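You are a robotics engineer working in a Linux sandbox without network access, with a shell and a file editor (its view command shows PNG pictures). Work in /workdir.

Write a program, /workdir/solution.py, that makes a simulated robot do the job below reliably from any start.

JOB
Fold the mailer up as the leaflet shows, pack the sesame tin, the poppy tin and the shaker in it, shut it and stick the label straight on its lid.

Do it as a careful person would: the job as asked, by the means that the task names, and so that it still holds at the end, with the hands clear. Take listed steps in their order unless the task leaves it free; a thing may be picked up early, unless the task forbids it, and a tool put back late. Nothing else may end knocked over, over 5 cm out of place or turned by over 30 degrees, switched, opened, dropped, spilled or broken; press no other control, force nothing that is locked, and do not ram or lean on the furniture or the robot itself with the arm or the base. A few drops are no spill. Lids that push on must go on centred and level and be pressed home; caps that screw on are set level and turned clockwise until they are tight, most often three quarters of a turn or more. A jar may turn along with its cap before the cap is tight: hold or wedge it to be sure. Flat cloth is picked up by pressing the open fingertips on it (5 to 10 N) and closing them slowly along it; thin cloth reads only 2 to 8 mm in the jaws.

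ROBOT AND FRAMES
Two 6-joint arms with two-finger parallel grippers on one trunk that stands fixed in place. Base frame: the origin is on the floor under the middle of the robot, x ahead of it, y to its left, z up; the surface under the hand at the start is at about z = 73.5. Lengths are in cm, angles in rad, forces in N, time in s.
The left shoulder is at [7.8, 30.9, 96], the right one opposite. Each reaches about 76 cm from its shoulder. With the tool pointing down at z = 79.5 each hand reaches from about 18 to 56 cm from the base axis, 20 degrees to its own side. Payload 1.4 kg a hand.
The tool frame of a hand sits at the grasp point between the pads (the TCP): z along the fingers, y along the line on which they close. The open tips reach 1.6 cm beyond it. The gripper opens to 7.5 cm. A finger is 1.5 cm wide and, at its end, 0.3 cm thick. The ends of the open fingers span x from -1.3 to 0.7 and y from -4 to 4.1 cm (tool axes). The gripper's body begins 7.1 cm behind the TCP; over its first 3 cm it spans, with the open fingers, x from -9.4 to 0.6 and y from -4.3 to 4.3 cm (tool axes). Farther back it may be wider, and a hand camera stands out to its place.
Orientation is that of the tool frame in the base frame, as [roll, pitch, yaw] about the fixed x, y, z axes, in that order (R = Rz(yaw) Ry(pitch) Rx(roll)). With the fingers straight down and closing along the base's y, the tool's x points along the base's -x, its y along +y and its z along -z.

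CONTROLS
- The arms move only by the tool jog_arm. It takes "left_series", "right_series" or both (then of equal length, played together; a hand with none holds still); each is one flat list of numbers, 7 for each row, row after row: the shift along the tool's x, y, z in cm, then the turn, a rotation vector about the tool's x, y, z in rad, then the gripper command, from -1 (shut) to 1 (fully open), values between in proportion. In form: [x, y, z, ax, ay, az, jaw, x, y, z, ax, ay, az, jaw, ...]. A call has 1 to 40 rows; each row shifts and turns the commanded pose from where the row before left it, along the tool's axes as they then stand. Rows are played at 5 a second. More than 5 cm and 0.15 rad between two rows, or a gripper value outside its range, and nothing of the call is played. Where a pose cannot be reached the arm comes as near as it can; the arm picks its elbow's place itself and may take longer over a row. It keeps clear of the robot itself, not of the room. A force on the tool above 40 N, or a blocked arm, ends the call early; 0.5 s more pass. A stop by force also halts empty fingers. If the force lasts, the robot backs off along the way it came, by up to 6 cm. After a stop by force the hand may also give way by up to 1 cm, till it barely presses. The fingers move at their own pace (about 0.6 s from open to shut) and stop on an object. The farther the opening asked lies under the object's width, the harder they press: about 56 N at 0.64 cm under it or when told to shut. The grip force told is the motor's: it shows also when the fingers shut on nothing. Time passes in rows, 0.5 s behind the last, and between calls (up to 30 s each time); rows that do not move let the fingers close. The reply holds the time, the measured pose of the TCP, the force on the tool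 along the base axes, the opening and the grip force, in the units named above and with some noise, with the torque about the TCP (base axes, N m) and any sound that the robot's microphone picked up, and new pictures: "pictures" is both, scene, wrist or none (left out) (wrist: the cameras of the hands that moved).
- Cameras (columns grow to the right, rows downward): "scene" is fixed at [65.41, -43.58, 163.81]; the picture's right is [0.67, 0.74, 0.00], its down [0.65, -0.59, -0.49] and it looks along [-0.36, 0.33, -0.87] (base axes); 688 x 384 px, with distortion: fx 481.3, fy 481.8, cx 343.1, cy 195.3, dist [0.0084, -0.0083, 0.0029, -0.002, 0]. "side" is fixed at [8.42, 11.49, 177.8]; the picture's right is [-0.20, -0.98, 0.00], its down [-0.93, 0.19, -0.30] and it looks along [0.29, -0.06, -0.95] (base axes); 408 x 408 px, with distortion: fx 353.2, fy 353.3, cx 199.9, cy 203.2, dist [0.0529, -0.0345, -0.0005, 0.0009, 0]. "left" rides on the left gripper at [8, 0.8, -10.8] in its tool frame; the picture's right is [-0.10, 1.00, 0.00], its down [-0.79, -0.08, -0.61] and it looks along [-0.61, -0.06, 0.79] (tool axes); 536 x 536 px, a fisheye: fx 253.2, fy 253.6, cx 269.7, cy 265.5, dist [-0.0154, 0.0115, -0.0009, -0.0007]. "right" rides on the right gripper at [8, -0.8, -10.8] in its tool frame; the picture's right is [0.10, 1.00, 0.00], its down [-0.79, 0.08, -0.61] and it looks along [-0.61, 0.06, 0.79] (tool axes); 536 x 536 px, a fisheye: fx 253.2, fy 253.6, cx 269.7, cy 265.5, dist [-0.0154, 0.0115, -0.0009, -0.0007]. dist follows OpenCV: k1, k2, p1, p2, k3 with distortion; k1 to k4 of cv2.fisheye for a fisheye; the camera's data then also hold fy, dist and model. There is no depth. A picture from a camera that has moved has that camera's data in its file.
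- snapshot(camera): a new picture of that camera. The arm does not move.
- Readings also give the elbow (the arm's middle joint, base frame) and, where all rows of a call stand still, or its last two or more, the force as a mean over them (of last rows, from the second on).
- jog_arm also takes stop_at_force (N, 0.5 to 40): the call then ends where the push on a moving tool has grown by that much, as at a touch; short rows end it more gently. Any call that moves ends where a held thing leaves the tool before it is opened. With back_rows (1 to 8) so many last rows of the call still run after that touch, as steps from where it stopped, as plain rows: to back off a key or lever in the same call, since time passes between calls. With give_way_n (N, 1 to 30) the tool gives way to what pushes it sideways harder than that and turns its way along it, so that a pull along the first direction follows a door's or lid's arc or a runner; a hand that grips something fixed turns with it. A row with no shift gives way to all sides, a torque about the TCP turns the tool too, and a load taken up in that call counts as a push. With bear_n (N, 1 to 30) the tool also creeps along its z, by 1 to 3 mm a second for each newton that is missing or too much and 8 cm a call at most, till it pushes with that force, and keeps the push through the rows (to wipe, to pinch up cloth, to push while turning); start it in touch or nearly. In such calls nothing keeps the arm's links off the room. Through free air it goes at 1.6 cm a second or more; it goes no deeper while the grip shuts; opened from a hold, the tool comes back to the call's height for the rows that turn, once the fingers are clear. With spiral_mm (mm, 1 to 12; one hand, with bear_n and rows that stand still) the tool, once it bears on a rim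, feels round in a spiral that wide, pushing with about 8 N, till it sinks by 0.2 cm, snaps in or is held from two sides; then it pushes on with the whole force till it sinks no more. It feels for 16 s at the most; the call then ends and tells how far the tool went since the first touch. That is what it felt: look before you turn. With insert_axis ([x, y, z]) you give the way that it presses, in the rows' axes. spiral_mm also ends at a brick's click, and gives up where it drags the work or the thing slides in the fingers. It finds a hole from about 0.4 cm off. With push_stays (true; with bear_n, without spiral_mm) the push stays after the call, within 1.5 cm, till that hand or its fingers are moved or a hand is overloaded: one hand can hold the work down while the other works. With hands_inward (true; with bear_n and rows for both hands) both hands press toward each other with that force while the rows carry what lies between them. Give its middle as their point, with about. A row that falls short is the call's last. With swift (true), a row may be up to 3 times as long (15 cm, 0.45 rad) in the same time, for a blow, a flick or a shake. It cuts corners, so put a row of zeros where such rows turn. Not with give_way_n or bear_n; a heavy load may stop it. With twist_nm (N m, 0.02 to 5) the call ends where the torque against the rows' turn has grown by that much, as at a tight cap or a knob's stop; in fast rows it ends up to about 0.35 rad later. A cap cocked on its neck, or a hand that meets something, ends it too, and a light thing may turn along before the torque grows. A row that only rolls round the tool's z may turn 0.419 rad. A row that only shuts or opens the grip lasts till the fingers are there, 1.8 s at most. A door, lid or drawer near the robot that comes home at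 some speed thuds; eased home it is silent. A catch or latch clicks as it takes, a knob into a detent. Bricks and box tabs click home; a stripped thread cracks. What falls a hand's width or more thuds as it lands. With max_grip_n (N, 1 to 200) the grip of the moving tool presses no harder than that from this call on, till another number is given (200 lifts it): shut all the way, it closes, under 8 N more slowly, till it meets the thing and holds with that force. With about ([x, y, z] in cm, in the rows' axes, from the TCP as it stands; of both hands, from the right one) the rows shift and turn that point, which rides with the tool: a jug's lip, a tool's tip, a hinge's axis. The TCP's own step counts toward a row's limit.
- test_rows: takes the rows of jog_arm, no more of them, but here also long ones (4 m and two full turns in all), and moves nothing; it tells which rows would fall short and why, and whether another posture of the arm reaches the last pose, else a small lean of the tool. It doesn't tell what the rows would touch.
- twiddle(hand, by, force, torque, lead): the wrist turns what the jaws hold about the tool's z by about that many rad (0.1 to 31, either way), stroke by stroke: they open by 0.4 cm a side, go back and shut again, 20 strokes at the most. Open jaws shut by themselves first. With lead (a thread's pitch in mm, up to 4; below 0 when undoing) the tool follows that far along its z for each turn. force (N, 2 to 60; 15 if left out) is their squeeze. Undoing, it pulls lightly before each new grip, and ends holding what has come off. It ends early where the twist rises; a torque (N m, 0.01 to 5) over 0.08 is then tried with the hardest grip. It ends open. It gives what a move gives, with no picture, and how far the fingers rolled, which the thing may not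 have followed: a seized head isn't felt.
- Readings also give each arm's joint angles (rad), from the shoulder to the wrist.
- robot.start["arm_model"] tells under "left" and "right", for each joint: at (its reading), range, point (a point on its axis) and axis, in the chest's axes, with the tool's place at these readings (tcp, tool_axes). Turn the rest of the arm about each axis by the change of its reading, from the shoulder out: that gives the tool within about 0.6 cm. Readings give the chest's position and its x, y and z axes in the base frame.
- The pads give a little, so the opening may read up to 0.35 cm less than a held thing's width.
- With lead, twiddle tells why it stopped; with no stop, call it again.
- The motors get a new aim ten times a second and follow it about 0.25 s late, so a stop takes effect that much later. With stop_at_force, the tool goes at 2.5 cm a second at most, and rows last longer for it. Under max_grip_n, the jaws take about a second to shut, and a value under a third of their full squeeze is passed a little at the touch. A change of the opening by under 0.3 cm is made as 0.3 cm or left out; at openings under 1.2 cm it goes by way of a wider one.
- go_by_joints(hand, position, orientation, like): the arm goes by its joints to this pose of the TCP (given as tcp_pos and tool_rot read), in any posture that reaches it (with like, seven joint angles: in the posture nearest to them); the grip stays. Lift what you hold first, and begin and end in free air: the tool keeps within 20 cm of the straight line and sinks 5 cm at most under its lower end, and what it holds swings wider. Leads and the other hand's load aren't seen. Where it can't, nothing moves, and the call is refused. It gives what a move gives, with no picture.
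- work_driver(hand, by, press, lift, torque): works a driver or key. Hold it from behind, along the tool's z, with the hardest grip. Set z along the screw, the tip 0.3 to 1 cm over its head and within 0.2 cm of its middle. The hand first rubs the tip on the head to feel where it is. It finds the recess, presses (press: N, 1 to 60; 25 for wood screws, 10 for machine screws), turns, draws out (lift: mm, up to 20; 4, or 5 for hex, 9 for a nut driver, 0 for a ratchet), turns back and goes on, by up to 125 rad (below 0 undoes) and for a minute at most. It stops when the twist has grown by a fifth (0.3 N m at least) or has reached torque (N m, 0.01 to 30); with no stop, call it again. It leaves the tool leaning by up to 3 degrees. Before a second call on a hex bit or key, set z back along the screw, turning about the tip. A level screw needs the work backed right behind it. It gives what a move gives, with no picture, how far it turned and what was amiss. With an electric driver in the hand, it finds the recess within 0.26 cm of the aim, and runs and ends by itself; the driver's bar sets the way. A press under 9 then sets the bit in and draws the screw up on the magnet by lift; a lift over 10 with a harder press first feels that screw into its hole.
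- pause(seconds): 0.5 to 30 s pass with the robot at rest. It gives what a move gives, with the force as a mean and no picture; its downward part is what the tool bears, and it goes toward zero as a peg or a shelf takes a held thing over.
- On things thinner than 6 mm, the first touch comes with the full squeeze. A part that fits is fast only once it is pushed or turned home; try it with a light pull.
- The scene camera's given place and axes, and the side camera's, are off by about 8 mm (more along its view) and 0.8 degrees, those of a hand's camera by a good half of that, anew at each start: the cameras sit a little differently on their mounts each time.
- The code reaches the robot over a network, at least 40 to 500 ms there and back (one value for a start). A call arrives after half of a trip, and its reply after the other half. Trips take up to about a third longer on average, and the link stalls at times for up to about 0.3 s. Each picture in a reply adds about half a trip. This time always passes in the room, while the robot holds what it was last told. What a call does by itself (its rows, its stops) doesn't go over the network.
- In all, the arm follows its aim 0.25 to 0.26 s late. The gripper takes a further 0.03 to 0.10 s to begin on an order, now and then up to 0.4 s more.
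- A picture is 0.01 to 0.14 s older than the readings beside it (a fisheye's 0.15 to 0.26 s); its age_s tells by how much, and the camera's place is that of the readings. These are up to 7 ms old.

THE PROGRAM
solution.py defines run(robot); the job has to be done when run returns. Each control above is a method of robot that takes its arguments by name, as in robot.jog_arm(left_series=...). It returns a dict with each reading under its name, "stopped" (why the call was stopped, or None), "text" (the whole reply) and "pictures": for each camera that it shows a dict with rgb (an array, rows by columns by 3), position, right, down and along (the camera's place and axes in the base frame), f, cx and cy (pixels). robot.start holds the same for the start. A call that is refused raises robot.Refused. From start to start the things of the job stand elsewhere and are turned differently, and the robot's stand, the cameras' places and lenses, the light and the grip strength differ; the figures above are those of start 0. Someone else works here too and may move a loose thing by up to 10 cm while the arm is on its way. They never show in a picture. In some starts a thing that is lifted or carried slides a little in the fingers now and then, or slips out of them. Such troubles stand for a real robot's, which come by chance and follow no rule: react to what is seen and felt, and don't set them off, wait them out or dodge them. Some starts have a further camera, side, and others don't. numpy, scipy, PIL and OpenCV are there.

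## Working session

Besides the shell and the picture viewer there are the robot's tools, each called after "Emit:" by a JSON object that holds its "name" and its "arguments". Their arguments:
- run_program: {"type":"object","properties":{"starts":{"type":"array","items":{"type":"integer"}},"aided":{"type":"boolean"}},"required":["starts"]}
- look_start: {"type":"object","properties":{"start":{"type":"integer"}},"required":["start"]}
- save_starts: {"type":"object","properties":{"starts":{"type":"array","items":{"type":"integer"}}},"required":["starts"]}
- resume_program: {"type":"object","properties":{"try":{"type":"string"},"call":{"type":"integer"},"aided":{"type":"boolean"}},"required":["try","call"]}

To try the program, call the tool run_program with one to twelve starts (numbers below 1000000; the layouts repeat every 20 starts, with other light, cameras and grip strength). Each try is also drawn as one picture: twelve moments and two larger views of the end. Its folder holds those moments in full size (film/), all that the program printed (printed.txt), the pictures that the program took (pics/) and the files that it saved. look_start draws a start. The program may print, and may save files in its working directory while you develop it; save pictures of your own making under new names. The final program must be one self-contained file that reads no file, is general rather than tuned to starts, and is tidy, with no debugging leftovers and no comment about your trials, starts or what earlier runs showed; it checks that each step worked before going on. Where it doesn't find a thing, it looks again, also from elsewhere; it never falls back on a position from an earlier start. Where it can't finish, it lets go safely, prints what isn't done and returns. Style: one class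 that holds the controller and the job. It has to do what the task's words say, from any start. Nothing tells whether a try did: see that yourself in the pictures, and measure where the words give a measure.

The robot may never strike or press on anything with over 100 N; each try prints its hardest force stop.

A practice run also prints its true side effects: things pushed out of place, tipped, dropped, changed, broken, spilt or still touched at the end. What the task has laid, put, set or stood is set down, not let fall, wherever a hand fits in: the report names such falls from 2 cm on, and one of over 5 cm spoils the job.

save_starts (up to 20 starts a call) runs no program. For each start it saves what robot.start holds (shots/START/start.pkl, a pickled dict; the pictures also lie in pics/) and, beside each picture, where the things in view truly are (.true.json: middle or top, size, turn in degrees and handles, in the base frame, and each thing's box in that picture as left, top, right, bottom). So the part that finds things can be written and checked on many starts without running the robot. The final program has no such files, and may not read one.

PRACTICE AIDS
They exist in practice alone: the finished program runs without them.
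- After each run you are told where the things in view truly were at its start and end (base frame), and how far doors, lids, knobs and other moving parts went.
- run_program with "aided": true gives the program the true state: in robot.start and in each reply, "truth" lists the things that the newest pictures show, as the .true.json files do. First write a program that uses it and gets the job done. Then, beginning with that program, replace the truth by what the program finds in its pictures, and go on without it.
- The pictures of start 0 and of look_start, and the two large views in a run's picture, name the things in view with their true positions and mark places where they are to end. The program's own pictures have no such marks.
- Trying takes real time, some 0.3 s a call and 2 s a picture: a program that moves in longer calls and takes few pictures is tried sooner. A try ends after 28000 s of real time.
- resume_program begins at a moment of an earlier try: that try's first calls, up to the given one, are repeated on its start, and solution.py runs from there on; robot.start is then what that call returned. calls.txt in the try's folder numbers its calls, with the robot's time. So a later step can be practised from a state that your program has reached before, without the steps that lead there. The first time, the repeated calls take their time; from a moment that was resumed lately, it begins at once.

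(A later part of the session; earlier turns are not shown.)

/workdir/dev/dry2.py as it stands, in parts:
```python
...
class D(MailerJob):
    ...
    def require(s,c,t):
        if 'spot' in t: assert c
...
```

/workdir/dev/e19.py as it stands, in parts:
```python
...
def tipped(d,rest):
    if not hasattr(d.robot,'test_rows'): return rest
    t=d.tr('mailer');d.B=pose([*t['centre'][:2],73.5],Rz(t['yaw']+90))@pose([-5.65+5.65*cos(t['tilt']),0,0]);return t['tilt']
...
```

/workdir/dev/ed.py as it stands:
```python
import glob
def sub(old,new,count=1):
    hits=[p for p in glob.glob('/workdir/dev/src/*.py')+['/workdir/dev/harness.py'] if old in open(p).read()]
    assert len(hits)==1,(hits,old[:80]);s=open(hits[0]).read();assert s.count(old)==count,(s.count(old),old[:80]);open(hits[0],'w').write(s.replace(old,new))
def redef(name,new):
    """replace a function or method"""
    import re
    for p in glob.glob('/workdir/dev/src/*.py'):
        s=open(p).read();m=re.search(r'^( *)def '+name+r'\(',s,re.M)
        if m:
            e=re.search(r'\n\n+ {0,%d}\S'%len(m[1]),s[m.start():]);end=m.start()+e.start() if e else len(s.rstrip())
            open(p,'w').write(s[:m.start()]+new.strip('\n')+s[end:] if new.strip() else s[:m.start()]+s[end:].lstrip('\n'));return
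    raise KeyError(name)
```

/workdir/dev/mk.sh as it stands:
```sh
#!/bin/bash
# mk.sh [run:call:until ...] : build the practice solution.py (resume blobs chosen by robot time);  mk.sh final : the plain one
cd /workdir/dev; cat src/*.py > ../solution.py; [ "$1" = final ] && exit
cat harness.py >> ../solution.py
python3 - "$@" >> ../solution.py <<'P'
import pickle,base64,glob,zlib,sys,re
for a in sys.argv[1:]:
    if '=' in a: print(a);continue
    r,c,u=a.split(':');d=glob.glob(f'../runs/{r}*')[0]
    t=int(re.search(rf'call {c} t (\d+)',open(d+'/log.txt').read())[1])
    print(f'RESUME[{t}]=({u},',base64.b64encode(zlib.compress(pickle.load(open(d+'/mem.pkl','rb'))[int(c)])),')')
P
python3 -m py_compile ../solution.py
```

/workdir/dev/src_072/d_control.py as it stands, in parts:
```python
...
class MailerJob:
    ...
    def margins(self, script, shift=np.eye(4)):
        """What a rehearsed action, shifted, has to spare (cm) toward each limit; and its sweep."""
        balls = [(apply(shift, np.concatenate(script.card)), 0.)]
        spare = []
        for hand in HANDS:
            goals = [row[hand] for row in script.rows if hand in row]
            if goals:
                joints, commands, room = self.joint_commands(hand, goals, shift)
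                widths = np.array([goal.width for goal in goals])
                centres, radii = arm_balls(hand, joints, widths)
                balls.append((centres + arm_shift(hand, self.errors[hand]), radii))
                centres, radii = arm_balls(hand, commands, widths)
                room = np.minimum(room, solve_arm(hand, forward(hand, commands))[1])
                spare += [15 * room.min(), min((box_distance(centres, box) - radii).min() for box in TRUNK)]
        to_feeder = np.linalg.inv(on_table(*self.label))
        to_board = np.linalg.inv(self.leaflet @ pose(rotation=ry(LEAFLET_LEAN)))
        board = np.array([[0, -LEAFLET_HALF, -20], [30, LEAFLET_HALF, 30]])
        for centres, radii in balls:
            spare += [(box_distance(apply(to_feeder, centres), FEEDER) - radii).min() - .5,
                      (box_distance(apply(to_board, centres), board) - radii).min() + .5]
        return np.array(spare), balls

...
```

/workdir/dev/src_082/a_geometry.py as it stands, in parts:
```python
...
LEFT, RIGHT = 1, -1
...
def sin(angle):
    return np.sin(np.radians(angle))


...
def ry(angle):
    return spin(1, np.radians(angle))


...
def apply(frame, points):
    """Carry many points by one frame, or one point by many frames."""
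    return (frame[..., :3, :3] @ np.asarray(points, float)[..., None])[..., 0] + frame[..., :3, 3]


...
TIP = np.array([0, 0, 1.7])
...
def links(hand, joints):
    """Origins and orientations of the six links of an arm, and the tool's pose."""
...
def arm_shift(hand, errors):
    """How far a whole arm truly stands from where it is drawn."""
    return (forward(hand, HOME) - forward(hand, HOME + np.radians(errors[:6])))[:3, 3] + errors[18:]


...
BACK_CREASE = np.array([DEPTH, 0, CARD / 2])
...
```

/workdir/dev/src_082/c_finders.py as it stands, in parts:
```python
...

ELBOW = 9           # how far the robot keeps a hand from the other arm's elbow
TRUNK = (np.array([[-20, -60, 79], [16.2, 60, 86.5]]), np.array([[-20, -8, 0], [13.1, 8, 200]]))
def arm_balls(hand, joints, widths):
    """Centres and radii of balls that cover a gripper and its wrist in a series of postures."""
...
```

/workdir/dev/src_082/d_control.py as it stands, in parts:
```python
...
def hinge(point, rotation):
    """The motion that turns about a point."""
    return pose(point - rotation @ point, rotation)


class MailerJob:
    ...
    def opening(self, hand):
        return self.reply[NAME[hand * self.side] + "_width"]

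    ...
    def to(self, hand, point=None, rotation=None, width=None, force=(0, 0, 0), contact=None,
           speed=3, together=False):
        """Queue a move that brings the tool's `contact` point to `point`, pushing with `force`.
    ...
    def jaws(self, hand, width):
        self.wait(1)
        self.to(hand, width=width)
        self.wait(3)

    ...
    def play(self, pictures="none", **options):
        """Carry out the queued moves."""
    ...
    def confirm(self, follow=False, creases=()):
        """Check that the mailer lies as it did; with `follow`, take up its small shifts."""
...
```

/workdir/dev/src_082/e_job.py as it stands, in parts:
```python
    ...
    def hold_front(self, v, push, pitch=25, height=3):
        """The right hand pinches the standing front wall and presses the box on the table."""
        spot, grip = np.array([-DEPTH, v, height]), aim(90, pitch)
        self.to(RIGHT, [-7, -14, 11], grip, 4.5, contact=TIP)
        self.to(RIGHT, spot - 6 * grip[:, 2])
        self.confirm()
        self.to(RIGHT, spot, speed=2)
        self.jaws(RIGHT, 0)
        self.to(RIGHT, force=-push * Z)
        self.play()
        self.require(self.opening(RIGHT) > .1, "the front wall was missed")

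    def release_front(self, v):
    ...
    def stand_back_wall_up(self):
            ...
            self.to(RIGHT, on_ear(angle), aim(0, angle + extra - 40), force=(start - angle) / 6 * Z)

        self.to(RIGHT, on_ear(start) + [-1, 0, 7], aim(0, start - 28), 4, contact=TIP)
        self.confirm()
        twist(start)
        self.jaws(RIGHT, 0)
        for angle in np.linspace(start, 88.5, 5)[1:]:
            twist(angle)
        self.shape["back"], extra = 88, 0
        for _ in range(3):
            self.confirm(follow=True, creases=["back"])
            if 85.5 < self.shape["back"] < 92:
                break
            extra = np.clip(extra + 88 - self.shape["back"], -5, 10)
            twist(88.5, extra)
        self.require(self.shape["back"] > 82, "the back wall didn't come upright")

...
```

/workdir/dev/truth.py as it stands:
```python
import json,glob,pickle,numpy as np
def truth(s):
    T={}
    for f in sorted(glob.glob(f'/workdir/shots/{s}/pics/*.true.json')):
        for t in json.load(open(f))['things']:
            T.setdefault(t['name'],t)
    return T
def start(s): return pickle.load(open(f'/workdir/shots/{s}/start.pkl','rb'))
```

```bash
cd /workdir/dev; cat src/d_control.py
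```

```text
def finger(width, side=1):
    """The tip of one finger in the tool's frame, with the jaws open by `width`."""
    return np.array([0, side * width / 2, TIP[2]])


def hinge(point, rotation):
    """The motion that turns about a point."""
    return pose(point - rotation @ point, rotation)


class MailerJob:
    """Controller and job. Steps are written for the left side; `self.side` mirrors them."""

    def __init__(self, robot):
        self.robot = robot
        self.reply = robot.start
        self.errors = dict.fromkeys(HANDS, ERROR_MEAN)
        self.command = {hand: self.reading(hand) for hand in HANDS}
        self.lag, self.trims = dict.fromkeys(HANDS, np.zeros(6)), 0
        self.goal, self.moves = {}, []
        self.rest_goals()
        self.side, self.frame = 1, on_table(0, 0)
        self.rehearsal = None
        self.attempt = 0
        self.shape, self.loose, self.felt = dict(FLAT), {}, set()
        self.clicks = 0
        self.scene_pose = None
        self.views = {}
        self.goods, self.packed, self.trail = {}, {}, []
        self.label, self.leaflet, self.table = None, None, None

    # ------------------------------------------------------------ readings

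    def reading(self, hand):
        rotation = Rotation.from_euler("xyz", self.reply[NAME[hand] + "_tool_rot"])
        return pose(self.reply[NAME[hand] + "_tcp_pos"], rotation.as_matrix())

    def true_pose(self, hand):
        """Where a tool truly is: its reading, with the arm's errors and its give under load."""
        joints = solve_arm(hand, self.reading(hand))[0]
        strain = solve_arm(hand, self.command[hand])[0] - joints
        give = FLEX * (strain - np.clip(strain, -STICTION, STICTION))
        return true_tool(hand, joints - give, self.errors[hand])

    def opening(self, hand):
        return self.reply[NAME[hand * self.side] + "_width"]

    def miss(self, hand):
        """How far a hand's contact point has stayed from its goal, along u, v and z."""
        if self.rehearsal is not None:
            return np.zeros(3)
        goal = self.goal[hand * self.side]
        offset = apply(self.true_pose(hand * self.side), goal.contact) - apply(goal.tool, goal.contact)
        return offset @ self.frame[:3, :3] * [1, self.side, 1]

    def angle(self, panel):
        return self.shape[panel, self.side]

    def holds(self, condition):
        """In a rehearsal, all goes as hoped."""
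        return condition or self.rehearsal is not None

    def require(self, condition, trouble):
        if not self.holds(condition):
            raise RuntimeError(trouble)

    def feel(self, creases, condition, trouble):
        """Note that creases were felt to fold; if they weren't, the action has failed."""
        self.require(condition, trouble)
        if self.rehearsal is None:
            self.felt.update(creases)

    # ------------------------------------------------------------ moving

    def rest_goals(self):
        """Drop all queued moves and take the hands' present poses as their goals."""
        for hand in HANDS:
            width = self.reply[NAME[hand] + "_width"]
            if self.reply[NAME[hand] + "_grasp_force"] > 3:
                width = max(0, width - 1.5)
            self.goal[hand] = SimpleNamespace(tool=self.true_pose(hand), width=width,
                                              force=np.zeros(3), contact=TIP, speed=3)
        self.reached, self.moves = dict(self.goal), []

    def to(self, hand, point=None, rotation=None, width=None, force=(0, 0, 0), contact=None,
           speed=3, together=False):
        """Queue a move that brings the tool's `contact` point to `point`, pushing with `force`.

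        What is left out stays as it was, but for the force. The speed is in cm per row.
        """
        hand *= self.side
        last, mirror = self.goal[hand], np.diag([1., self.side, 1])
        axes = self.frame[:3, :3] @ mirror
        contact = last.contact if contact is None else mirror @ contact
        rotation = last.tool[:3, :3] if rotation is None else axes @ rotation @ mirror
        point = apply(last.tool, contact) if point is None else axes @ point + self.frame[:3, 3]
        self.goal[hand] = SimpleNamespace(
            tool=pose(point - rotation @ contact, rotation), force=axes @ force, contact=contact,
            width=last.width if width is None else width, speed=speed)
        if not together:
            self.moves.append({})
        self.moves[-1][hand] = self.goal[hand]

    def both(self, *arguments, **options):
        """Queue a move of the left hand and its mirror image for the right one."""
        for together in (False, True):
            self.to(LEFT, *arguments, together=together, **options)
            self.side = -self.side

    def wait(self, rows):
        self.moves += [{} for _ in range(rows)]

    def jaws(self, hand, width):
        self.wait(1)
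        self.to(hand, width=width)
        self.wait(3)

    def take_rows(self, stride=1):
        """Cut the queued moves into rows, each with a goal for every hand that takes part."""
        hands = {hand for move in self.moves for hand in move} or HANDS
        now, rows = {hand: self.reached[hand] for hand in hands}, []
        for move in self.moves:
            count = 1
            for hand, end in move.items():
                start = now[hand]
                path = apply(end.tool, end.contact) - apply(start.tool, end.contact)
                turn = rotvec(start.tool[:3, :3].T @ end.tool[:3, :3])
                count = max(count, np.linalg.norm(path) / end.speed, np.linalg.norm(turn) / .12,
                            np.linalg.norm(end.force - start.force) / min(7, 8 * end.speed),
                            abs(end.width - start.width) / 2.5)
            for share in np.linspace(0, 1, int(np.ceil(count / stride - 1e-6)) + 1)[1:]:
                rows.append({**now, **{hand: SimpleNamespace(
                    tool=blend(now[hand].tool, end.tool, share, end.contact), contact=end.contact,
                    width=now[hand].width * (1 - share) + end.width * share, speed=3,
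                    force=now[hand].force * (1 - share) + end.force * share)
                    for hand, end in move.items()}})
            now.update(move)
        self.moves = []
        return rows

    def joint_commands(self, hand, goals, shift=np.eye(4)):
        """True joint angles for goals, and what the soft, offset joints must be told for them."""
        tools = pose(-arm_shift(hand, self.errors[hand])) @ shift @ np.array([goal.tool for goal in goals])
        joints, room = solve_arm(hand, tools)
        points = apply(tools, [goal.contact for goal in goals])
        load = torques(hand, *links(hand, joints)[:2], points,
                       np.array([goal.force for goal in goals]) @ shift[:3, :3].T)
        offset = load / STIFFNESS * (1 + FLEX) - joint_error(hand, joints, self.errors[hand])
        return joints, joints + offset, room

    def encode(self, hand, goals):
        """The rows of jog_arm for a hand's goals."""
        joints, commands, _ = self.joint_commands(hand, [self.reached[hand]] + goals)
        series = []
        for goal, step, command in zip(goals, np.diff(joints, axis=0), commands[1:]):
            self.lag[hand] = np.clip(self.lag[hand] + 1.5 * step, -STICTION, STICTION)
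            command = np.clip(command + .7 * self.lag[hand], JOINT_RANGE[0] + .02, JOINT_RANGE[1] - .02)
            target = forward(hand, command)
            change = np.linalg.solve(self.command[hand], target)
            series.append([*change[:3, 3], *rotvec(change[:3, :3]), min(1, goal.width / 3.75 - 1)])
            self.command[hand], self.reached[hand] = target, goal
        return np.round(series, 5)

    def send(self, series, **options):
        swift = any(np.linalg.norm(rows[:, :3], axis=1).max() > 4.99
                    or np.linalg.norm(rows[:, 3:6], axis=1).max() > .149 for rows in series.values())
        self.reply = self.robot.jog_arm(
            **{NAME[hand] + "_series": rows.ravel().tolist() for hand, rows in series.items()},
            **options, **({"swift": True} if swift else {}))
        self.clicks += self.reply["text"].count("click")

    def play(self, pictures="none", **options):
        """Carry out the queued moves."""
        if self.rehearsal is not None:
            for row in self.take_rows(stride=4):
                self.rehearsal.rows.append({**self.rehearsal.rows[-1], **row})
            self.note_card()
            self.reached = dict(self.goal)
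            return
        rows = self.take_rows()
        while rows:
            batch, before = rows[:40], dict(self.command)
            try:
                self.send({hand: self.encode(hand, [row[hand] for row in batch]) for hand in batch[0]},
                          pictures=pictures if len(rows) <= 40 else "none", **options)
            except self.robot.Refused as refusal:
                self.command = before
                self.rest_goals()
                raise RuntimeError(f"a move was refused: {refusal}") from None
            text, goals = self.reply["text"], dict(self.goal)
            if self.trail:
                self.trail += [row[LEFT] for row in batch if LEFT in row]
            if "left the tool" in text:
                # Card that yields in the jaws is reported like this; the move goes on.
                done = max(1, min(len(rows), int(re.search(r"in row (\d+)", text)[1])) - 1)
                self.regain_command()
                self.goal, self.moves = goals, [{**goals, **row} for row in rows[done:]]
                rows = self.take_rows()
            elif self.reply["stopped"] or "out of reach" in text:
                trouble = self.reply["stopped"] or "a pose was out of reach"
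                self.regain_command()
                raise RuntimeError(trouble)
            else:
                rows = rows[40:]

    def regain_command(self):
        """Learn the commanded poses anew: a stop sets them to the measured ones."""
        for hand in HANDS * 3:
            if not self.reply["stopped"]:
                jaw = min(1, self.reached[hand].width / 3.75 - 1)
                rows = np.array([[0, 0, step, 0, 0, 0, jaw] for step in (-.5, -.5, -.5, .5, .5, .5)])
                self.send({hand: rows}, stop_at_force=.5)
        self.command, self.trims = {hand: self.reading(hand) for hand in HANDS}, 1
        self.rest_goals()

    def trim_command(self):
        """With both hands in free air, refine the commanded poses, which the robot doesn't tell."""
        self.trims += 1
        if self.trims <= 12:
            for hand in HANDS:
                settled = forward(hand, solve_arm(hand, self.reading(hand))[0] + .7 * self.lag[hand])
                gap = np.linalg.norm(settled[:3, 3] - self.command[hand][:3, 3])
                self.command[hand] = blend(self.command[hand], settled, .8 if gap > .7 else 1 / (self.trims + 1))

    def let_go(self):
        """Take what is carried back the way it came, open the jaws and draw the hands away."""
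        self.rest_goals()
        if self.trail:
            passed = cKDTree([goal.tool[:3, 3] for goal in self.trail]).query(self.goal[LEFT].tool[:3, 3])[1]
            self.moves = [{LEFT: goal} for goal in self.trail[passed::-1]]
            self.goal[LEFT], self.trail = self.trail[0], []
            with suppress(RuntimeError):
                self.play()
        side, frame = self.side, self.frame
        self.side, self.frame = 1, np.eye(4)
        for hand in HANDS:
            self.to(hand, width=min(7.5, self.opening(hand) + 2), contact=TIP, together=hand == RIGHT)
        self.wait(3)
        for hand in HANDS:
            tool = self.goal[hand].tool
            back = np.clip(TABLE + 17 - tool[2, 3], 2, 10)
            x, y, z = apply(tool, -back * Z)
            aside = [max(x, 28), y + hand * np.clip(18 - hand * (y - self.shape["y"]), 0, 14), max(z, TABLE + 13)]
            for point, share in ((apply(tool, -.3 * back * Z), 0), ([x, y, z], 0), (aside, .4)):
                self.to(hand, point, blend(tool, pose(rotation=aim(0, 5)), share)[:3, :3])
                for _ in range(12):
                    if self.trunk_room(hand, [self.goal[hand]]) < 1.5:
                        self.goal[hand].tool[0, 3] += 1
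        self.side, self.frame = side, frame
        with suppress(RuntimeError):
            self.play(max_grip_n=200)

    # ------------------------------------------------------------ looking

    def photograph(self):
        """Finish the queued moves and take pictures with both hands and the scene camera."""
        self.moves.append(dict(self.goal))
        self.wait(2)
        self.play(pictures="both")
        if self.rehearsal is not None:
            return
        self.views = {}
        for name, picture in self.reply["pictures"].items():
            if name in NAME.values():
                hand = LEFT if name == "left" else RIGHT
                view = self.views[hand] = make_view(picture)
                view.hand, view.joints = hand, solve_arm(hand, self.reading(hand))[0]
                view.mount = np.linalg.solve(self.reading(hand), view.pose)
                view.pose = self.true_pose(hand) @ camera_mount(view.mount, self.errors[hand])
            elif name == "scene":
                view = self.views[name] = make_view(picture)
                view.pose = view.pose if self.scene_pose is None else self.scene_pose

    def place(self):
        return np.array([self.shape[key] for key in PLACE])

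    def set_place(self, place):
        self.shape = {**self.shape, **dict(zip(PLACE, place))}
        self.frame = on_table(*place)

    def stand_back(self, height=14):
        """Queue the move to where both hands see the whole mailer."""
        x, y, _ = self.place()
        self.frame = on_table(np.clip(x - 3, 33, 42), np.clip(y, -6, 16))
        self.both([0, 20, height], aim(0, np.interp(x, [30, 42], [-3, 20])), 7, contact=TIP)
        self.set_place(self.place())

    def keep_away(self, hand, v=24, **options):
        """Queue the move that takes an idle hand out of the mailer's way."""
        self.to(hand, [-2, v * hand, 15], aim(-self.shape["yaw"] * self.side, 5), 7, contact=TIP, **options)

    def search_blank(self, views):
        """The flat blank's shape, with no idea of its place beforehand."""
        spread = dict(x=4, y=4, yaw=12)
        fits = []
        for y in (-12, 0, 12):
            for yaw in (-35, 0, 35):
                guess = search_shape(views, {**FLAT, "x": 32, "y": y, "yaw": yaw}, spread)
                fits.append((coverage(views, guess), guess))
        return max(fits, key=lambda fit: fit[0])[1]

    def fit_loosely(self, view, shape):
        """Fit the flat blank in all six degrees of freedom, for a camera that isn't calibrated."""
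        guess = search_shape([view], shape, dict(x=1.5, y=1.5, yaw=5))
        fit = refine_shape([view], guess, dict(x=3, y=3, yaw=8, z=1.5, roll=4, tilt=4), shape)
        return fit.shape if fit.points > 60 and fit.share > .75 else None

    def calibrate_arms(self, views):
        """Learn the arms' errors and the blank's place from wrist pictures; give the misfit."""
        shots = []
        for view in views:
            seen = self.fit_loosely(view, self.shape)
            if seen:
                index, normals, offsets, _ = match_outline(view, seen, 4)
                pixels = project(view, rim_points(seen, view.pose[:3, 3])[index]) + offsets[:, None] * normals
                some = np.linspace(0, len(index) - 1, 60).astype(int)
                shots.append(SimpleNamespace(view=view, points=RIM[index[some]] + CARD * Z,
                                             pixels=pixels[some], normals=normals[some]))
        self.require(all(sum(shot.view.hand == hand for shot in shots) >= 4 for hand in HANDS),
                     "the blank wasn't seen well enough")
        self.errors, place, misfit = calibrate(shots, self.shape)
        place_cameras(views, self.errors)
        self.set_place(place)
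        self.rest_goals()
        return np.percentile(misfit, 80)

    def survey(self):
        """Look at the table from many poses; calibrate the arms on the blank; find all things."""
        self.set_place((32, 0, 0))
        self.stand_back(17)
        self.photograph()
        shape = self.search_blank([self.views[hand] for hand in HANDS])
        self.frame = on_table(np.clip(shape["x"], 32, 34.5), np.clip(shape["y"], -3, 3))
        views = []
        for point, heading, pitch, lean in (
                ((0, 13, 12), 0, -22, 0), ((3, 13, 13), 0, 5, -35), ((9, 15, 14), 0, 32, 0),
                ((9, 14, 13), 80, -30, 0), ((14, 25, 14), 0, 12, 0), ((3, 24, 15), -20, 0, 15),
                ((6, 13, 13), -90, 0, 0), ((3, 13, 12), -90, 32, 0), ((1, 20, 15), 0, 0, 0)):
            self.both(point, aim(heading, pitch, lean), 7)
            self.photograph()
            self.trim_command()
            views += [self.views[hand] for hand in HANDS]
        self.set_place([shape[key] for key in PLACE])
        self.calibrate_arms(views)
        self.require(self.calibrate_arms(views) < 2.5, "the pictures of the blank disagree")
        scene = self.views["scene"]
        seen = self.fit_loosely(scene, self.shape)
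        if seen:
            self.scene_pose = panel_frames(self.shape)[0] @ np.linalg.solve(panel_frames(seen)[0], scene.pose)
        self.table = map_table(views)
        self.leaflet = find_leaflet(self.table)
        self.find_goods([view for view in views if view.hand == LEFT], GOODS)
        self.find_feeder([view for view in views if view.hand == RIGHT])
        self.require(len(self.goods) == len(GOODS) and self.label is not None, "not all things were found")

    def find_goods(self, views, names):
        """Update the places of containers on the table; give the names of those that were seen."""
        seen = []
        for name in names:
            score, x, y = max(find_container(view, name, (16, 82, -30, 64)) for view in views)
            if score > .45:
                self.goods[name] = np.array([x, y])
                seen.append(name)
        return seen

    def find_feeder(self, views):
        """Update the place of the label on its dark feeder; tell whether it was seen."""
        found = []
        for view in views:
            label = find_label(view, (16, 76, -58, 10), FEEDER[1, 2])
            if label and feeder_light(view, on_table(*label[1:])) < .75:
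                found.append(label)
        if found:
            self.label = np.array(min(found)[1:])
        return bool(found)

    def search(self, hand, point, finder, trouble):
        """Look for a thing with a hand at a point and, if need be, from places around it."""
        for offset in ((0, 0, 0), (-2, 6, 7), (-2, -6, 7)):
            self.to(hand, np.add(point, offset))
            self.photograph()
            self.to(hand, point)
            if self.rehearsal is not None or finder([self.views[hand]]):
                return
        raise RuntimeError(trouble)

    def measure(self, spread, guesses=({},)):
        """Fit the mailer's place and the creases named in `spread` to the newest pictures."""
        views = [view for name, view in self.views.items() if name in HANDS or self.scene_pose is not None]
        spread = {"x": 2.5, "y": 2.5, "yaw": 8, **spread}
        fits = []
        for guess in guesses:
            expected = {**self.shape, **guess}
            for start in (expected, search_shape(views, expected, spread)):
                fit = refine_shape(views, start, spread, expected)
                fits.append((coverage(views, fit.shape) - 30 * len(fits), fit))
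        return max(fits, key=lambda fit: fit[0])[1]

    def gauge(self, angle, *guesses):
        """Measure an angle while the hands stay where they are; the first guess is hoped for."""
        self.shape = {**self.shape, **guesses[0]}
        self.photograph()
        if self.rehearsal is None:
            self.shape = self.measure({angle: 10}, guesses).shape
            self.set_place(self.place())
        return self.shape[angle]

    def confirm(self, follow=False, creases=()):
        """Check that the mailer lies as it did; with `follow`, take up its small shifts."""
        self.photograph()
        if self.rehearsal is None:
            fit = self.measure(dict.fromkeys(creases, 8))
            self.require(fit.points > 50 and fit.share > .45, "the mailer doesn't lie as it should")
            place = np.array([fit.shape[key] for key in PLACE])
            moved = np.linalg.norm((place - self.place()) * [1, 1, .15])
            if follow or moved > 1.5:
                self.shape = fit.shape
                self.set_place(place)
            self.require(moved < (3 if follow else 1.5), "the mailer has moved")

    def look(self, changed=None, likely=True):
        """Stand back and measure the mailer. `changed` holds crease angles that are hoped for."""
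        changed = changed or {}
        spread = {**self.loose, **dict.fromkeys(changed, 15), **dict.fromkeys(self.felt, .3)}
        self.loose = dict.fromkeys(spread, 4)
        halfway = {key: (self.shape[key] + angle) / 2 for key, angle in changed.items()}
        guesses = [changed, halfway, {}][::1 if likely else -1] if changed else [{}]
        for height in (14, 18, 16):
            self.stand_back(height)
            if not self.guarded("stand back", self.photograph):
                continue
            self.trim_command()
            fit = self.measure(spread, guesses)
            if fit.points > 80 and fit.share > .7:
                self.shape = fit.shape
                self.set_place(self.place())
                self.find_goods([self.views[LEFT]], list(self.goods))
                return
            x, y, yaw = self.place()
            guesses = [{**guess, "x": x + dx, "y": y + dy, "yaw": yaw + turn} for guess in guesses[:3]
                       for dx, dy, turn in ((0, 0, 0), (0, 0, 30), (0, 0, -30), (7, 0, 0), (-7, 0, 0))]
        raise RuntimeError("the mailer wasn't recognised")

    # ------------------------------------------------------------ planning

    def rehearse(self, action, *arguments):
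        """Go through an action in thought; give the hands' goals and the card's outlines."""
        saved = dict(self.goal), dict(self.reached), self.moves, dict(self.shape), self.frame, self.side
        script = self.rehearsal = SimpleNamespace(rows=[{}], card=[], frame=self.frame)
        self.moves = []
        self.stand_back()
        self.reached, self.moves, self.frame = dict(self.goal), [], script.frame
        action(*arguments)
        self.play()
        self.goal, self.reached, self.moves, self.shape, self.frame, self.side = saved
        self.rehearsal = None
        return script

    def note_card(self, motion=np.eye(4)):
        """In a rehearsal, record where the card is by now."""
        if self.rehearsal is not None:
            self.rehearsal.card.append(apply(motion, rim_points(self.shape)[::3]))

    def trunk_room(self, hand, goals, shift=np.eye(4)):
        """How far the poses commanded for a hand's goals stay from the robot's trunk."""
        commands = self.joint_commands(hand, goals, shift)[1]
        centres, radii = arm_balls(hand, commands, np.array([goal.width for goal in goals]))
        return min((box_distance(centres, box) - radii).min() for box in TRUNK)

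    def margins(self, script, shift=np.eye(4)):
        """What a rehearsed action, shifted, has to spare (cm) toward each limit; and its sweep."""
        balls = [(apply(shift, np.concatenate(script.card)), 0.)]
        spare, elbows = [], []
        for hand in HANDS:
            goals = [row[hand] for row in script.rows if hand in row]
            if goals:
                joints, commands, room = self.joint_commands(hand, goals, shift)
                centres, radii = arm_balls(hand, joints, np.array([goal.width for goal in goals]))
                balls.append((centres + arm_shift(hand, self.errors[hand]), radii))
                room = np.minimum(room, solve_arm(hand, forward(hand, commands))[1])
                spare += [15 * room.min(), self.trunk_room(hand, goals, shift)]
                elbows.append(links(hand, joints)[0][2])
        if len(elbows) == 2:
            shared = slice(-min(map(len, elbows)), None)
            spare += [(np.linalg.norm(centres[shared] - elbow[shared, None], axis=-1) - radii).min() - ELBOW
                      for (centres, radii), elbow in zip(balls[1:], elbows[::-1])]
        to_feeder = np.linalg.inv(on_table(*self.label))
        to_board = np.linalg.inv(self.leaflet @ pose(rotation=ry(LEAFLET_LEAN)))
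        board = np.array([[0, -LEAFLET_HALF, -20], [30, LEAFLET_HALF, 30]])
        for centres, radii in balls:
            spare += [(box_distance(apply(to_feeder, centres), FEEDER) - radii).min() - .5,
                      (box_distance(apply(to_board, centres), board) - radii).min() + .5]
        return np.array(spare), balls

    def crowding(self, script, shift=np.eye(4), room=2):
        """Zero if a rehearsed action has `room` to spare everywhere, else the more the tighter it is."""
        return np.sum(np.maximum(room - self.margins(script, shift)[0], 0) ** 2)

    def best_place(self, script, usual):
        """The place near the usual one where the mailer leaves most room for an action."""
        def cost(place, carried=True):
            shift = on_table(*place) @ np.linalg.inv(script.frame)
            edge = apply(on_table(*place), [[[-DEPTH - 1, v, 0] for v in (-WIDTH, WIDTH)]])
            return (self.crowding(script, shift) + carried * self.crowding(arrival, shift, .5)
                    + .004 * np.sum(((place - usual) * [1, .7, .4]) ** 2)
                    + 2 * (1 - is_bare(self.table, edge).max()))

        arrival, best = self.rehearse(self.carry, [self.place()]), np.array(usual, float)
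        lowest = cost(best)
        steps = [sign * np.array(step) for sign in (1, -1)
                 for step in ((1, 0, 0), (0, 1, 0), (0, 0, 3), (0, 1, 3), (0, 1, -3), (1, 1, 0), (1, -1, 0))]
        for stride in (4, 2, 1, .5):
            while True:
                value, index = min((cost(best + stride * step), index) for index, step in enumerate(steps))
                if value > lowest - .01:
                    break
                best, lowest = best + stride * steps[index], value
        return lowest, self.place() if cost(self.place(), False) < lowest + 1 else best
```

```bash
cd /workdir/dev; cat > p.py <<'EOF'
from ed import *
sub('''        spare, elbows = [], []
''','''        spare, arms = [], []
''')
sub('''                centres, radii = arm_balls(hand, joints, np.array([goal.width for goal in goals]))
                balls.append((centres + arm_shift(hand, self.errors[hand]), radii))
''','''                widths = np.array([goal.width for goal in goals])
                centres, radii = arm_balls(hand, joints, widths)
                balls.append((centres + arm_shift(hand, self.errors[hand]), radii))
''')
sub('''                elbows.append(links(hand, joints)[0][2])
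        if len(elbows) == 2:
            shared = slice(-min(map(len, elbows)), None)
            spare += [(np.linalg.norm(centres[shared] - elbow[shared, None], axis=-1) - radii).min() - ELBOW
                      for (centres, radii), elbow in zip(balls[1:], elbows[::-1])]
''','''                _, root, elbow = links(hand, commands)[0][:3]
                arms.append((arm_balls(hand, commands, widths), .6 * root + .4 * elbow))
        for ((centres, radii), _), (_, upper_arm) in permutations(arms, 2):
            shared = slice(-min(len(centres), len(upper_arm)), None)
            gaps = np.linalg.norm(centres[shared] - upper_arm[shared, None], axis=-1) - radii
            spare.append(gaps.min() - UPPER_ARM_ROOM)
''')
sub('''ELBOW = 9           # how far the robot keeps a hand from the other arm's elbow''','''UPPER_ARM_ROOM = 10     # how far the robot keeps a hand from the middle of the other upper arm''')
EOF
python3 p.py; head -22 src/a_geometry.py; sed -n 140,173p src/c_finders.py; ./sh.py 082:164 5-7 | sed 's/ [ps][a-z]*=([^)]*)//g' | cut -c1-220
```

```text
"""Fold a mailer, pack two tins and a shaker in it, shut it and label it.

Lengths are in cm, forces in N and angles in degrees, except for joint angles (rad).
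Moves are written in the mailer's frame: the origin is on the table under the middle of its
base, u points from the front wall to the back wall, v to the left and z up.
"""
import re
from contextlib import suppress
from functools import partial
from types import SimpleNamespace

import cv2
import numpy as np
from scipy.optimize import least_squares
from scipy.spatial import cKDTree
from scipy.spatial.transform import Rotation

X, Y, Z = np.eye(3)
LEFT, RIGHT = 1, -1
HANDS = (LEFT, RIGHT)
NAME = {LEFT: "left", RIGHT: "right"}
TABLE = 73.5

def place_cameras(views, errors):
    """Give the wrist pictures of free hands the camera poses that follow from the arms' errors."""
    for hand in HANDS:
        own = [view for view in views if view.hand == hand]
        tools = true_tool(hand, np.array([view.joints for view in own]), errors[hand])
        for view, camera in zip(own, tools @ camera_mount(own[0].mount, errors[hand])):
            view.pose = camera


def box_distance(points, corners):
    """Signed distance of points from a box that is given by two corners."""
    beyond = np.maximum(corners[0] - points, points - corners[1])
    return np.linalg.norm(np.maximum(beyond, 0), axis=-1) + np.minimum(beyond.max(-1), 0)


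UPPER_ARM_ROOM = 10     # how far the robot keeps a hand from the middle of the other upper arm
TRUNK = (np.array([[-20, -60, 79], [16.2, 60, 86.5]]), np.array([[-20, -8, 0], [13.1, 8, 200]]))


def arm_balls(hand, joints, widths):
    """Centres and radii of balls that cover a gripper and its wrist in a series of postures."""
    at, turns, tool = links(hand, joints)
    balls = [(at[4] + 4 * turns[3][..., 2], 4), (at[3], 4), (apply(tool, [8.3, .8 * hand, -12.4]), 2.4)]
    for side in (-1, 1):
        jaw = tool[..., :3, 1] * side * widths[..., None] / 2
        for x, y, z, radius in ((0, .15, 1.3, .4), (-1.2, .4, -.8, 1.2), (-4, .8, -2.6, 1),
                                (-8, .8, -3.8, .8), (0, 1, -4.5, 1)):
            balls.append((apply(tool, [x, side * y, z]) + jaw, radius))
        balls += [(apply(tool, [x, side * 2.8, -8.5]), 1.8) for x in (-1, -8)]
    centres, radii = zip(*balls)
    return np.stack(centres, -2), np.array(radii)


#### 082_start164
== 5 crease the front wall call 47 t 210 450 | P[34 3 -12]
48 confirm | S336 .85 [0 0 0]
49 act M=(33.1,3.8,-6,0) | S487 .98 [.2 0 .1] | P[33.3 3.8 -5.9]
50 confirm BW=43 FW=54 | S397 .93 [.2 .1 .2]
51 confirm re[.1 .6 .4]w0.2 FW=81 M=(33.3,4.3,-6,3) | S293 .8 [.4 .1 .9]
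52 confirm re[-.6 0 -.3]w0.2 BW=41 FW=138 LFE=-4 M=(33.9,4.2,-3,0) RFE=-4 | S291 .9 [.2 .1 -.3]
53 crease_front rw0.2 LFE=-6 M=(34.3,4,-4,0) RFE=-6
54 crease_front re[.2 -.4 -.5]w2.5 BW=39 FW=142 LFE=-16 RFE=-16
55 crease_front FW=145 LFE=-19 M=(35.9,3.9,-9,0) RFE=-19
56 crease_front FW=85 LFE=-5 M=(37.3,3.6,-13,15) RFE=-6
57 act | S476 .94 [.1 0 -.2] BW=24~1/39? tilt=15~0/? LFE=-6~1/-5 RFE=-7~2/-6
== 6 fold the front ears call 57 t 256 546 | P[36 8 0]
58 confirm | S405 .91 [0 .1 -.3]
59 hold_front rw0.2 FW=89 M=(37.5,3.5,-14,0)
60 act M=(36.3,7.8,0,0) | S485 .95 [.1 -.1 -.6] BW=37~1/39? tilt=1~1/? L=2~2/0? | P[36.4 7.7 -.6]
61 confirm FW=85 | S392 .86 [.1 .1 -.6]
62 hold_front rw0.2 FW=90 M=(36.6,7.9,-1,0)
63 confirm rw0.2 | S361 .88 [0 0 0]
64 sweep_front_ear le[.2 .8 -.4]w0.6 LFE=172 M=(36.9,7.6,-2,0)
65 sweep_front_ear le[.3 .7 -.4]w0.6 re[.4 -.6 -.2]w0.7 M=(37.2,7.7,0,0) RFE=172
66 act FW=79 LFE=103 M=(35.4,4.9,-3,26) RFE=89
67 act | S424 .94 [-.3 0 -.2] BW=17~1/40? tilt=25~0/?
== 7 lift the left side flap call 67 t 312 653 | P[34 8 3]
68 confirm M=(37.2,8.3,-4,18) | S278 .58 [-.7 -.1 -.6]
FAIL lift the left side flap the mailer has moved
69 let_go FW=81 M=(37.9,8.4,-1,18)
70 act | S454 .92 [-.1 -.1 -.3] BW=23~1/40? tilt=18~0/? LOW=1~0/0
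AGAIN call 70 t 327 | P[36 6 0]
71 confirm BW=43 | S353 .86 [-.2 .1 -.5]
72 hold_front rw0.2 FW=88 M=(37.9,8.4,-2,2)
73 act M=(36,6,0,0) | S491 .96 [.1 0 -.3] BW=39~1/42? tilt=1~1/? | P[36.1 6 -.3]
74 confirm FW=85 | S471 .92 [.1 0 -.2]
75 hold_front lw0.2 FW=90
76 act FW=86 LOW=24 M=(36,6.2,0,0)
77 act | S494 .95 [.2 0 .2] LOW=24~0/24
```

```bash
cd /workdir/dev; grep -n "permutations\|UPPER_ARM_ROOM\|ELBOW" src/*.py; grep -n "tilt" src/a_geometry.py src/b_vision.py | head
```

```text
src/c_finders.py:156:UPPER_ARM_ROOM = 10     # how far the robot keeps a hand from the middle of the other upper arm
src/d_control.py:485:        for ((centres, radii), _), (_, upper_arm) in permutations(arms, 2):
src/d_control.py:488:            spare.append(gaps.min() - UPPER_ARM_ROOM)
src/a_geometry.py:251:# A mailer's shape is a dict of its pose and the angle of each panel's crease. "tilt" lifts the
src/a_geometry.py:253:FLAT = dict.fromkeys(PLACE + ("z", "roll", "tilt") + tuple(PANELS)[1:], 0.)
src/a_geometry.py:259:              @ pose(DEPTH * X, ry(shape["tilt"]) @ rx(shape["roll"])) @ pose(-DEPTH * X)}
src/a_geometry.py:262:            angle = shape[name] + shape["tilt"] * (name == "back")
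```

```bash
cd /workdir/dev; cat > p.py <<'EOF'
from ed import *
sub('''from functools import partial
''','''from functools import partial
from itertools import permutations
''')
sub('''        self.to(RIGHT, [-7, -14, 11], grip, 4.5, contact=TIP)
        self.to(RIGHT, spot - 6 * grip[:, 2])
        self.confirm()
        self.to(RIGHT, spot, speed=2)
        self.jaws(RIGHT, 0)
        self.to(RIGHT, force=-push * Z)
        self.play()
        self.require(self.opening(RIGHT) > .1, "the front wall was missed")
''','''        tipped = hinge(BACK_CREASE, ry(self.shape["tilt"]))     # the lid's weight may lift the front
        self.to(RIGHT, [-7, -14, 11 + 8 * sin(self.shape["tilt"])], grip, 4.5, contact=TIP)
        self.to(RIGHT, apply(tipped, spot - 6 * grip[:, 2]), tipped[:3, :3] @ grip)
        self.confirm()
        self.to(RIGHT, apply(tipped, spot), speed=2)
        self.jaws(RIGHT, 0)
        self.to(RIGHT, spot, grip, force=-push * Z, speed=1)
        self.play()
        self.require(self.opening(RIGHT) > .1, "the front wall was missed")
        self.shape.update(back=self.shape["back"] + self.shape["tilt"], tilt=0)
''')
sub('''        self.shape["back"], extra = 88, 0
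''','''        self.shape.update(back=88, tilt=0)
        extra = 0
''')
EOF
python3 p.py; grep -n "^BACK_CREASE\|^def sin\|^def ry" src/*.py; (OMP_NUM_THREADS=1 LIM=0.25 timeout 500 python3 dry2.py 11 2>&1 | cut -c1-200 | tail -30); ./mk.sh 082_start164:67:8
```

```text
src/a_geometry.py:30:def sin(angle):
src/a_geometry.py:57:def ry(angle):
src/a_geometry.py:198:BACK_CREASE = np.array([DEPTH, 0, CARD / 2])
11 calls 160 t 635 cpu 55 
  find things
  clear table sha[33.  49.5] pop[43.5 49.5] ses[54.  49.5]
  fold left back ear ->[30.  4.  0.]
  fold right back ear ->[31. 11.  0.]
  raise walls ->[31.   9.5 -3. ]
  crease front wall ->[ 34.   7. -12.]
  fold front ears
  lift left side flap
  lift right side flap
  roll left side wall ->[40.   9.5 -3. ]
  roll right side wall ->[44.  12.5 10.5]
  pack tins and shaker
  crease wings
  crease lid ->[41.  6.  0.]
  shut lid
  stick label on ->[44.  6. 30.]
```

Emit:
{"name": "resume_program", "arguments": {"try": "082_start164", "call": 67, "aided": true}}

```text
start 164: the program ran to its end; ended at 354 s after 7 calls; force stops 1, the hardest at 40 N; side effects: none; picture: runs/083_start164/film.png
truly, at the start (base frame, cm): mailer middle [26.8, 7.2, 73.6], turned -90.0 degrees; sesame tin middle [35.5, 43.1, 74.7], turned -73.0 degrees; mailer inside top [27.2, 7.2, 73.8], turned -90.0 degrees; poppy tin middle [33.3, 35.1, 74.7], turned 82.0 degrees; shaker middle [46.5, 34.9, 75.2], turned 67.0 degrees; label middle [34.9, -31.7, 81.0], turned -63.0 degrees; mailer right outer wall middle [26.8, -6.6, 73.6], turned to 0.0 degrees (shut 90.0, open 0.0); mailer back wall middle [35.4, 7.2, 73.6], turned to -0.0 degrees (shut 90.0, open 0.0); mailer front wall middle [18.3, 7.2, 73.6], turned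 to 0.0 degrees (shut 90.0, open 0.0); mailer right back ear middle [35.2, -5.8, 73.6], turned to 0.0 degrees (shut 90.0, open 0.0); mailer right wall top middle [26.8, -9.8, 73.6], turned to 0.0 degrees (shut 90.0, open 0.0); mailer right front ear middle [18.4, -5.8, 73.6], turned to -0.0 degrees (shut 90.0, open 0.0); mailer right inner wall middle [26.8, -13.0, 73.6], turned to 0.0 degrees (shut 90.0, open 0.0); mailer lid middle [43.8, 7.2, 73.6], turned to -0.0 degrees (shut 90.0, open 0.0); mailer right lid wing middle [43.9, -4.7, 73.6], turned to 0.0 degrees (shut 90.0, open 0.0); mailer left outer wall middle [26.9, 20.9, 73.6], turned to 0.0 degrees (shut 90.0, open 0.0)
truly, at the end (base frame, cm): mailer middle [33.5, 9.0, 73.6], turned -90.0 degrees; sesame tin middle [35.5, 43.1, 74.7], turned -73.0 degrees; mailer inside top [33.9, 9.0, 73.8], turned -90.0 degrees; poppy tin middle [43.1, 50.4, 74.7], turned 80.0 degrees; shaker middle [53.7, 49.2, 75.2], turned 82.0 degrees; label middle [34.9, -31.7, 81.0], turned -63.0 degrees; mailer left inner wall middle [33.7, 28.5, 77.2], turned to 0.2 degrees (shut 90.0, open 0.0); mailer left wall top middle [33.7, 25.6, 75.9], turned to 1.3 degrees (shut 90.0, open 0.0); mailer right inner wall middle [33.4, -11.1, 73.7], turned to -0.0 degrees (shut 90.0, open 0.0); mailer right wall top middle [33.4, -8.0, 73.7], turned to 0.2 degrees (shut 90.0, open 0.0); mailer left outer wall middle [33.6, 22.6, 74.7], turned to 21.6 degrees (shut 90.0, open 0.0); mailer right front ear middle [30.1, -1.5, 76.6], turned to 88.9 degrees (shut 90.0, open 0.0); mailer left front ear middle [30.2, 19.0, 76.6], turned to 102.3 degrees (shut 90.0, open 0.0); mailer right back ear middle [39.5, -1.5, 77.4], turned to 90.8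 degrees (shut 90.0, open 0.0); mailer left back ear middle [39.6, 19.5, 77.4], turned to 90.3 degrees (shut 90.0, open 0.0); mailer right outer wall middle [33.4, -4.7, 73.7], turned to 0.2 degrees (shut 90.0, open 0.0)
truly, parts that move: mailer right outer wall turns from 90 (shut) to 0 (open) degrees: 0 at the start, 0 to 0.3 on the way, 0.2 at the end; mailer back wall turns from 90 (shut) to 0 (open) degrees: -0 at the start, -0 to 92.4 on the way, 42.3 at the end; mailer front wall turns from 90 (shut) to 0 (open) degrees: 0 at the start, 0 to 144.9 on the way, 85.5 at the end; mailer right back ear turns from 90 (shut) to 0 (open) degrees: 0 at the start, 0 to 91.4 on the way, 90.8 at the end; mailer right wall top turns from 90 (shut) to 0 (open) degrees: 0 at the start, 0 to 0.2 on the way, 0.2 at the end; mailer right front ear turns from 90 (shut) to 0 (open) degrees: -0 at the start, -19.1 to 172.1 on the way, 88.9 at the end; mailer right inner wall turns from 90 (shut) to 0 (open) degrees: 0 at the start, 0 to 0 on the way, -0 at the end; mailer lid turns from 90 (shut) to 0 (open) degrees: -0 at the start, -0 to 0.5 on the way, 0.5 at the end
```

```bash
cd /workdir/dev; ./sh.py 083:164 | sed 's/ [ps][a-z]*=([^)]*)//g' | cut -c1-260; cat ../runs/083_start164/calls.txt | tail -8 | cut -c1-300
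```

```text
#### 083_start164
== 7 lift the left side flap call 67 t 312 0 | P[33.5 8.5 0]
68 confirm BW=42 | S340 .84 [-.4 .1 -.1]
69 hold_front rw0.2 FW=90 M=(35.2,5.1,-3,0)
70 act M=(33.8,8.8,-1,0) | S497 .94 [.1 0 .3] | P[33.9 8.8 -.7]
71 confirm FW=86 | S476 .94 [.1 0 .5]
72 hold_front lw0.2 FW=90 M=(33.6,8.8,-1,1)
73 act FW=86 LOW=22 M=(33.5,9,0,0)
74 act | S507 .95 [.1 .1 -.5] LOW=23~1/22
== END 74 354 77
67 312.4 s jog_arm
68 319.1 s jog_arm
69 323.7 s jog_arm
70 330.7 s jog_arm
71 338.0 s jog_arm
72 341.7 s jog_arm
73 350.1 s jog_arm
74 354.2 s jog_arm
```

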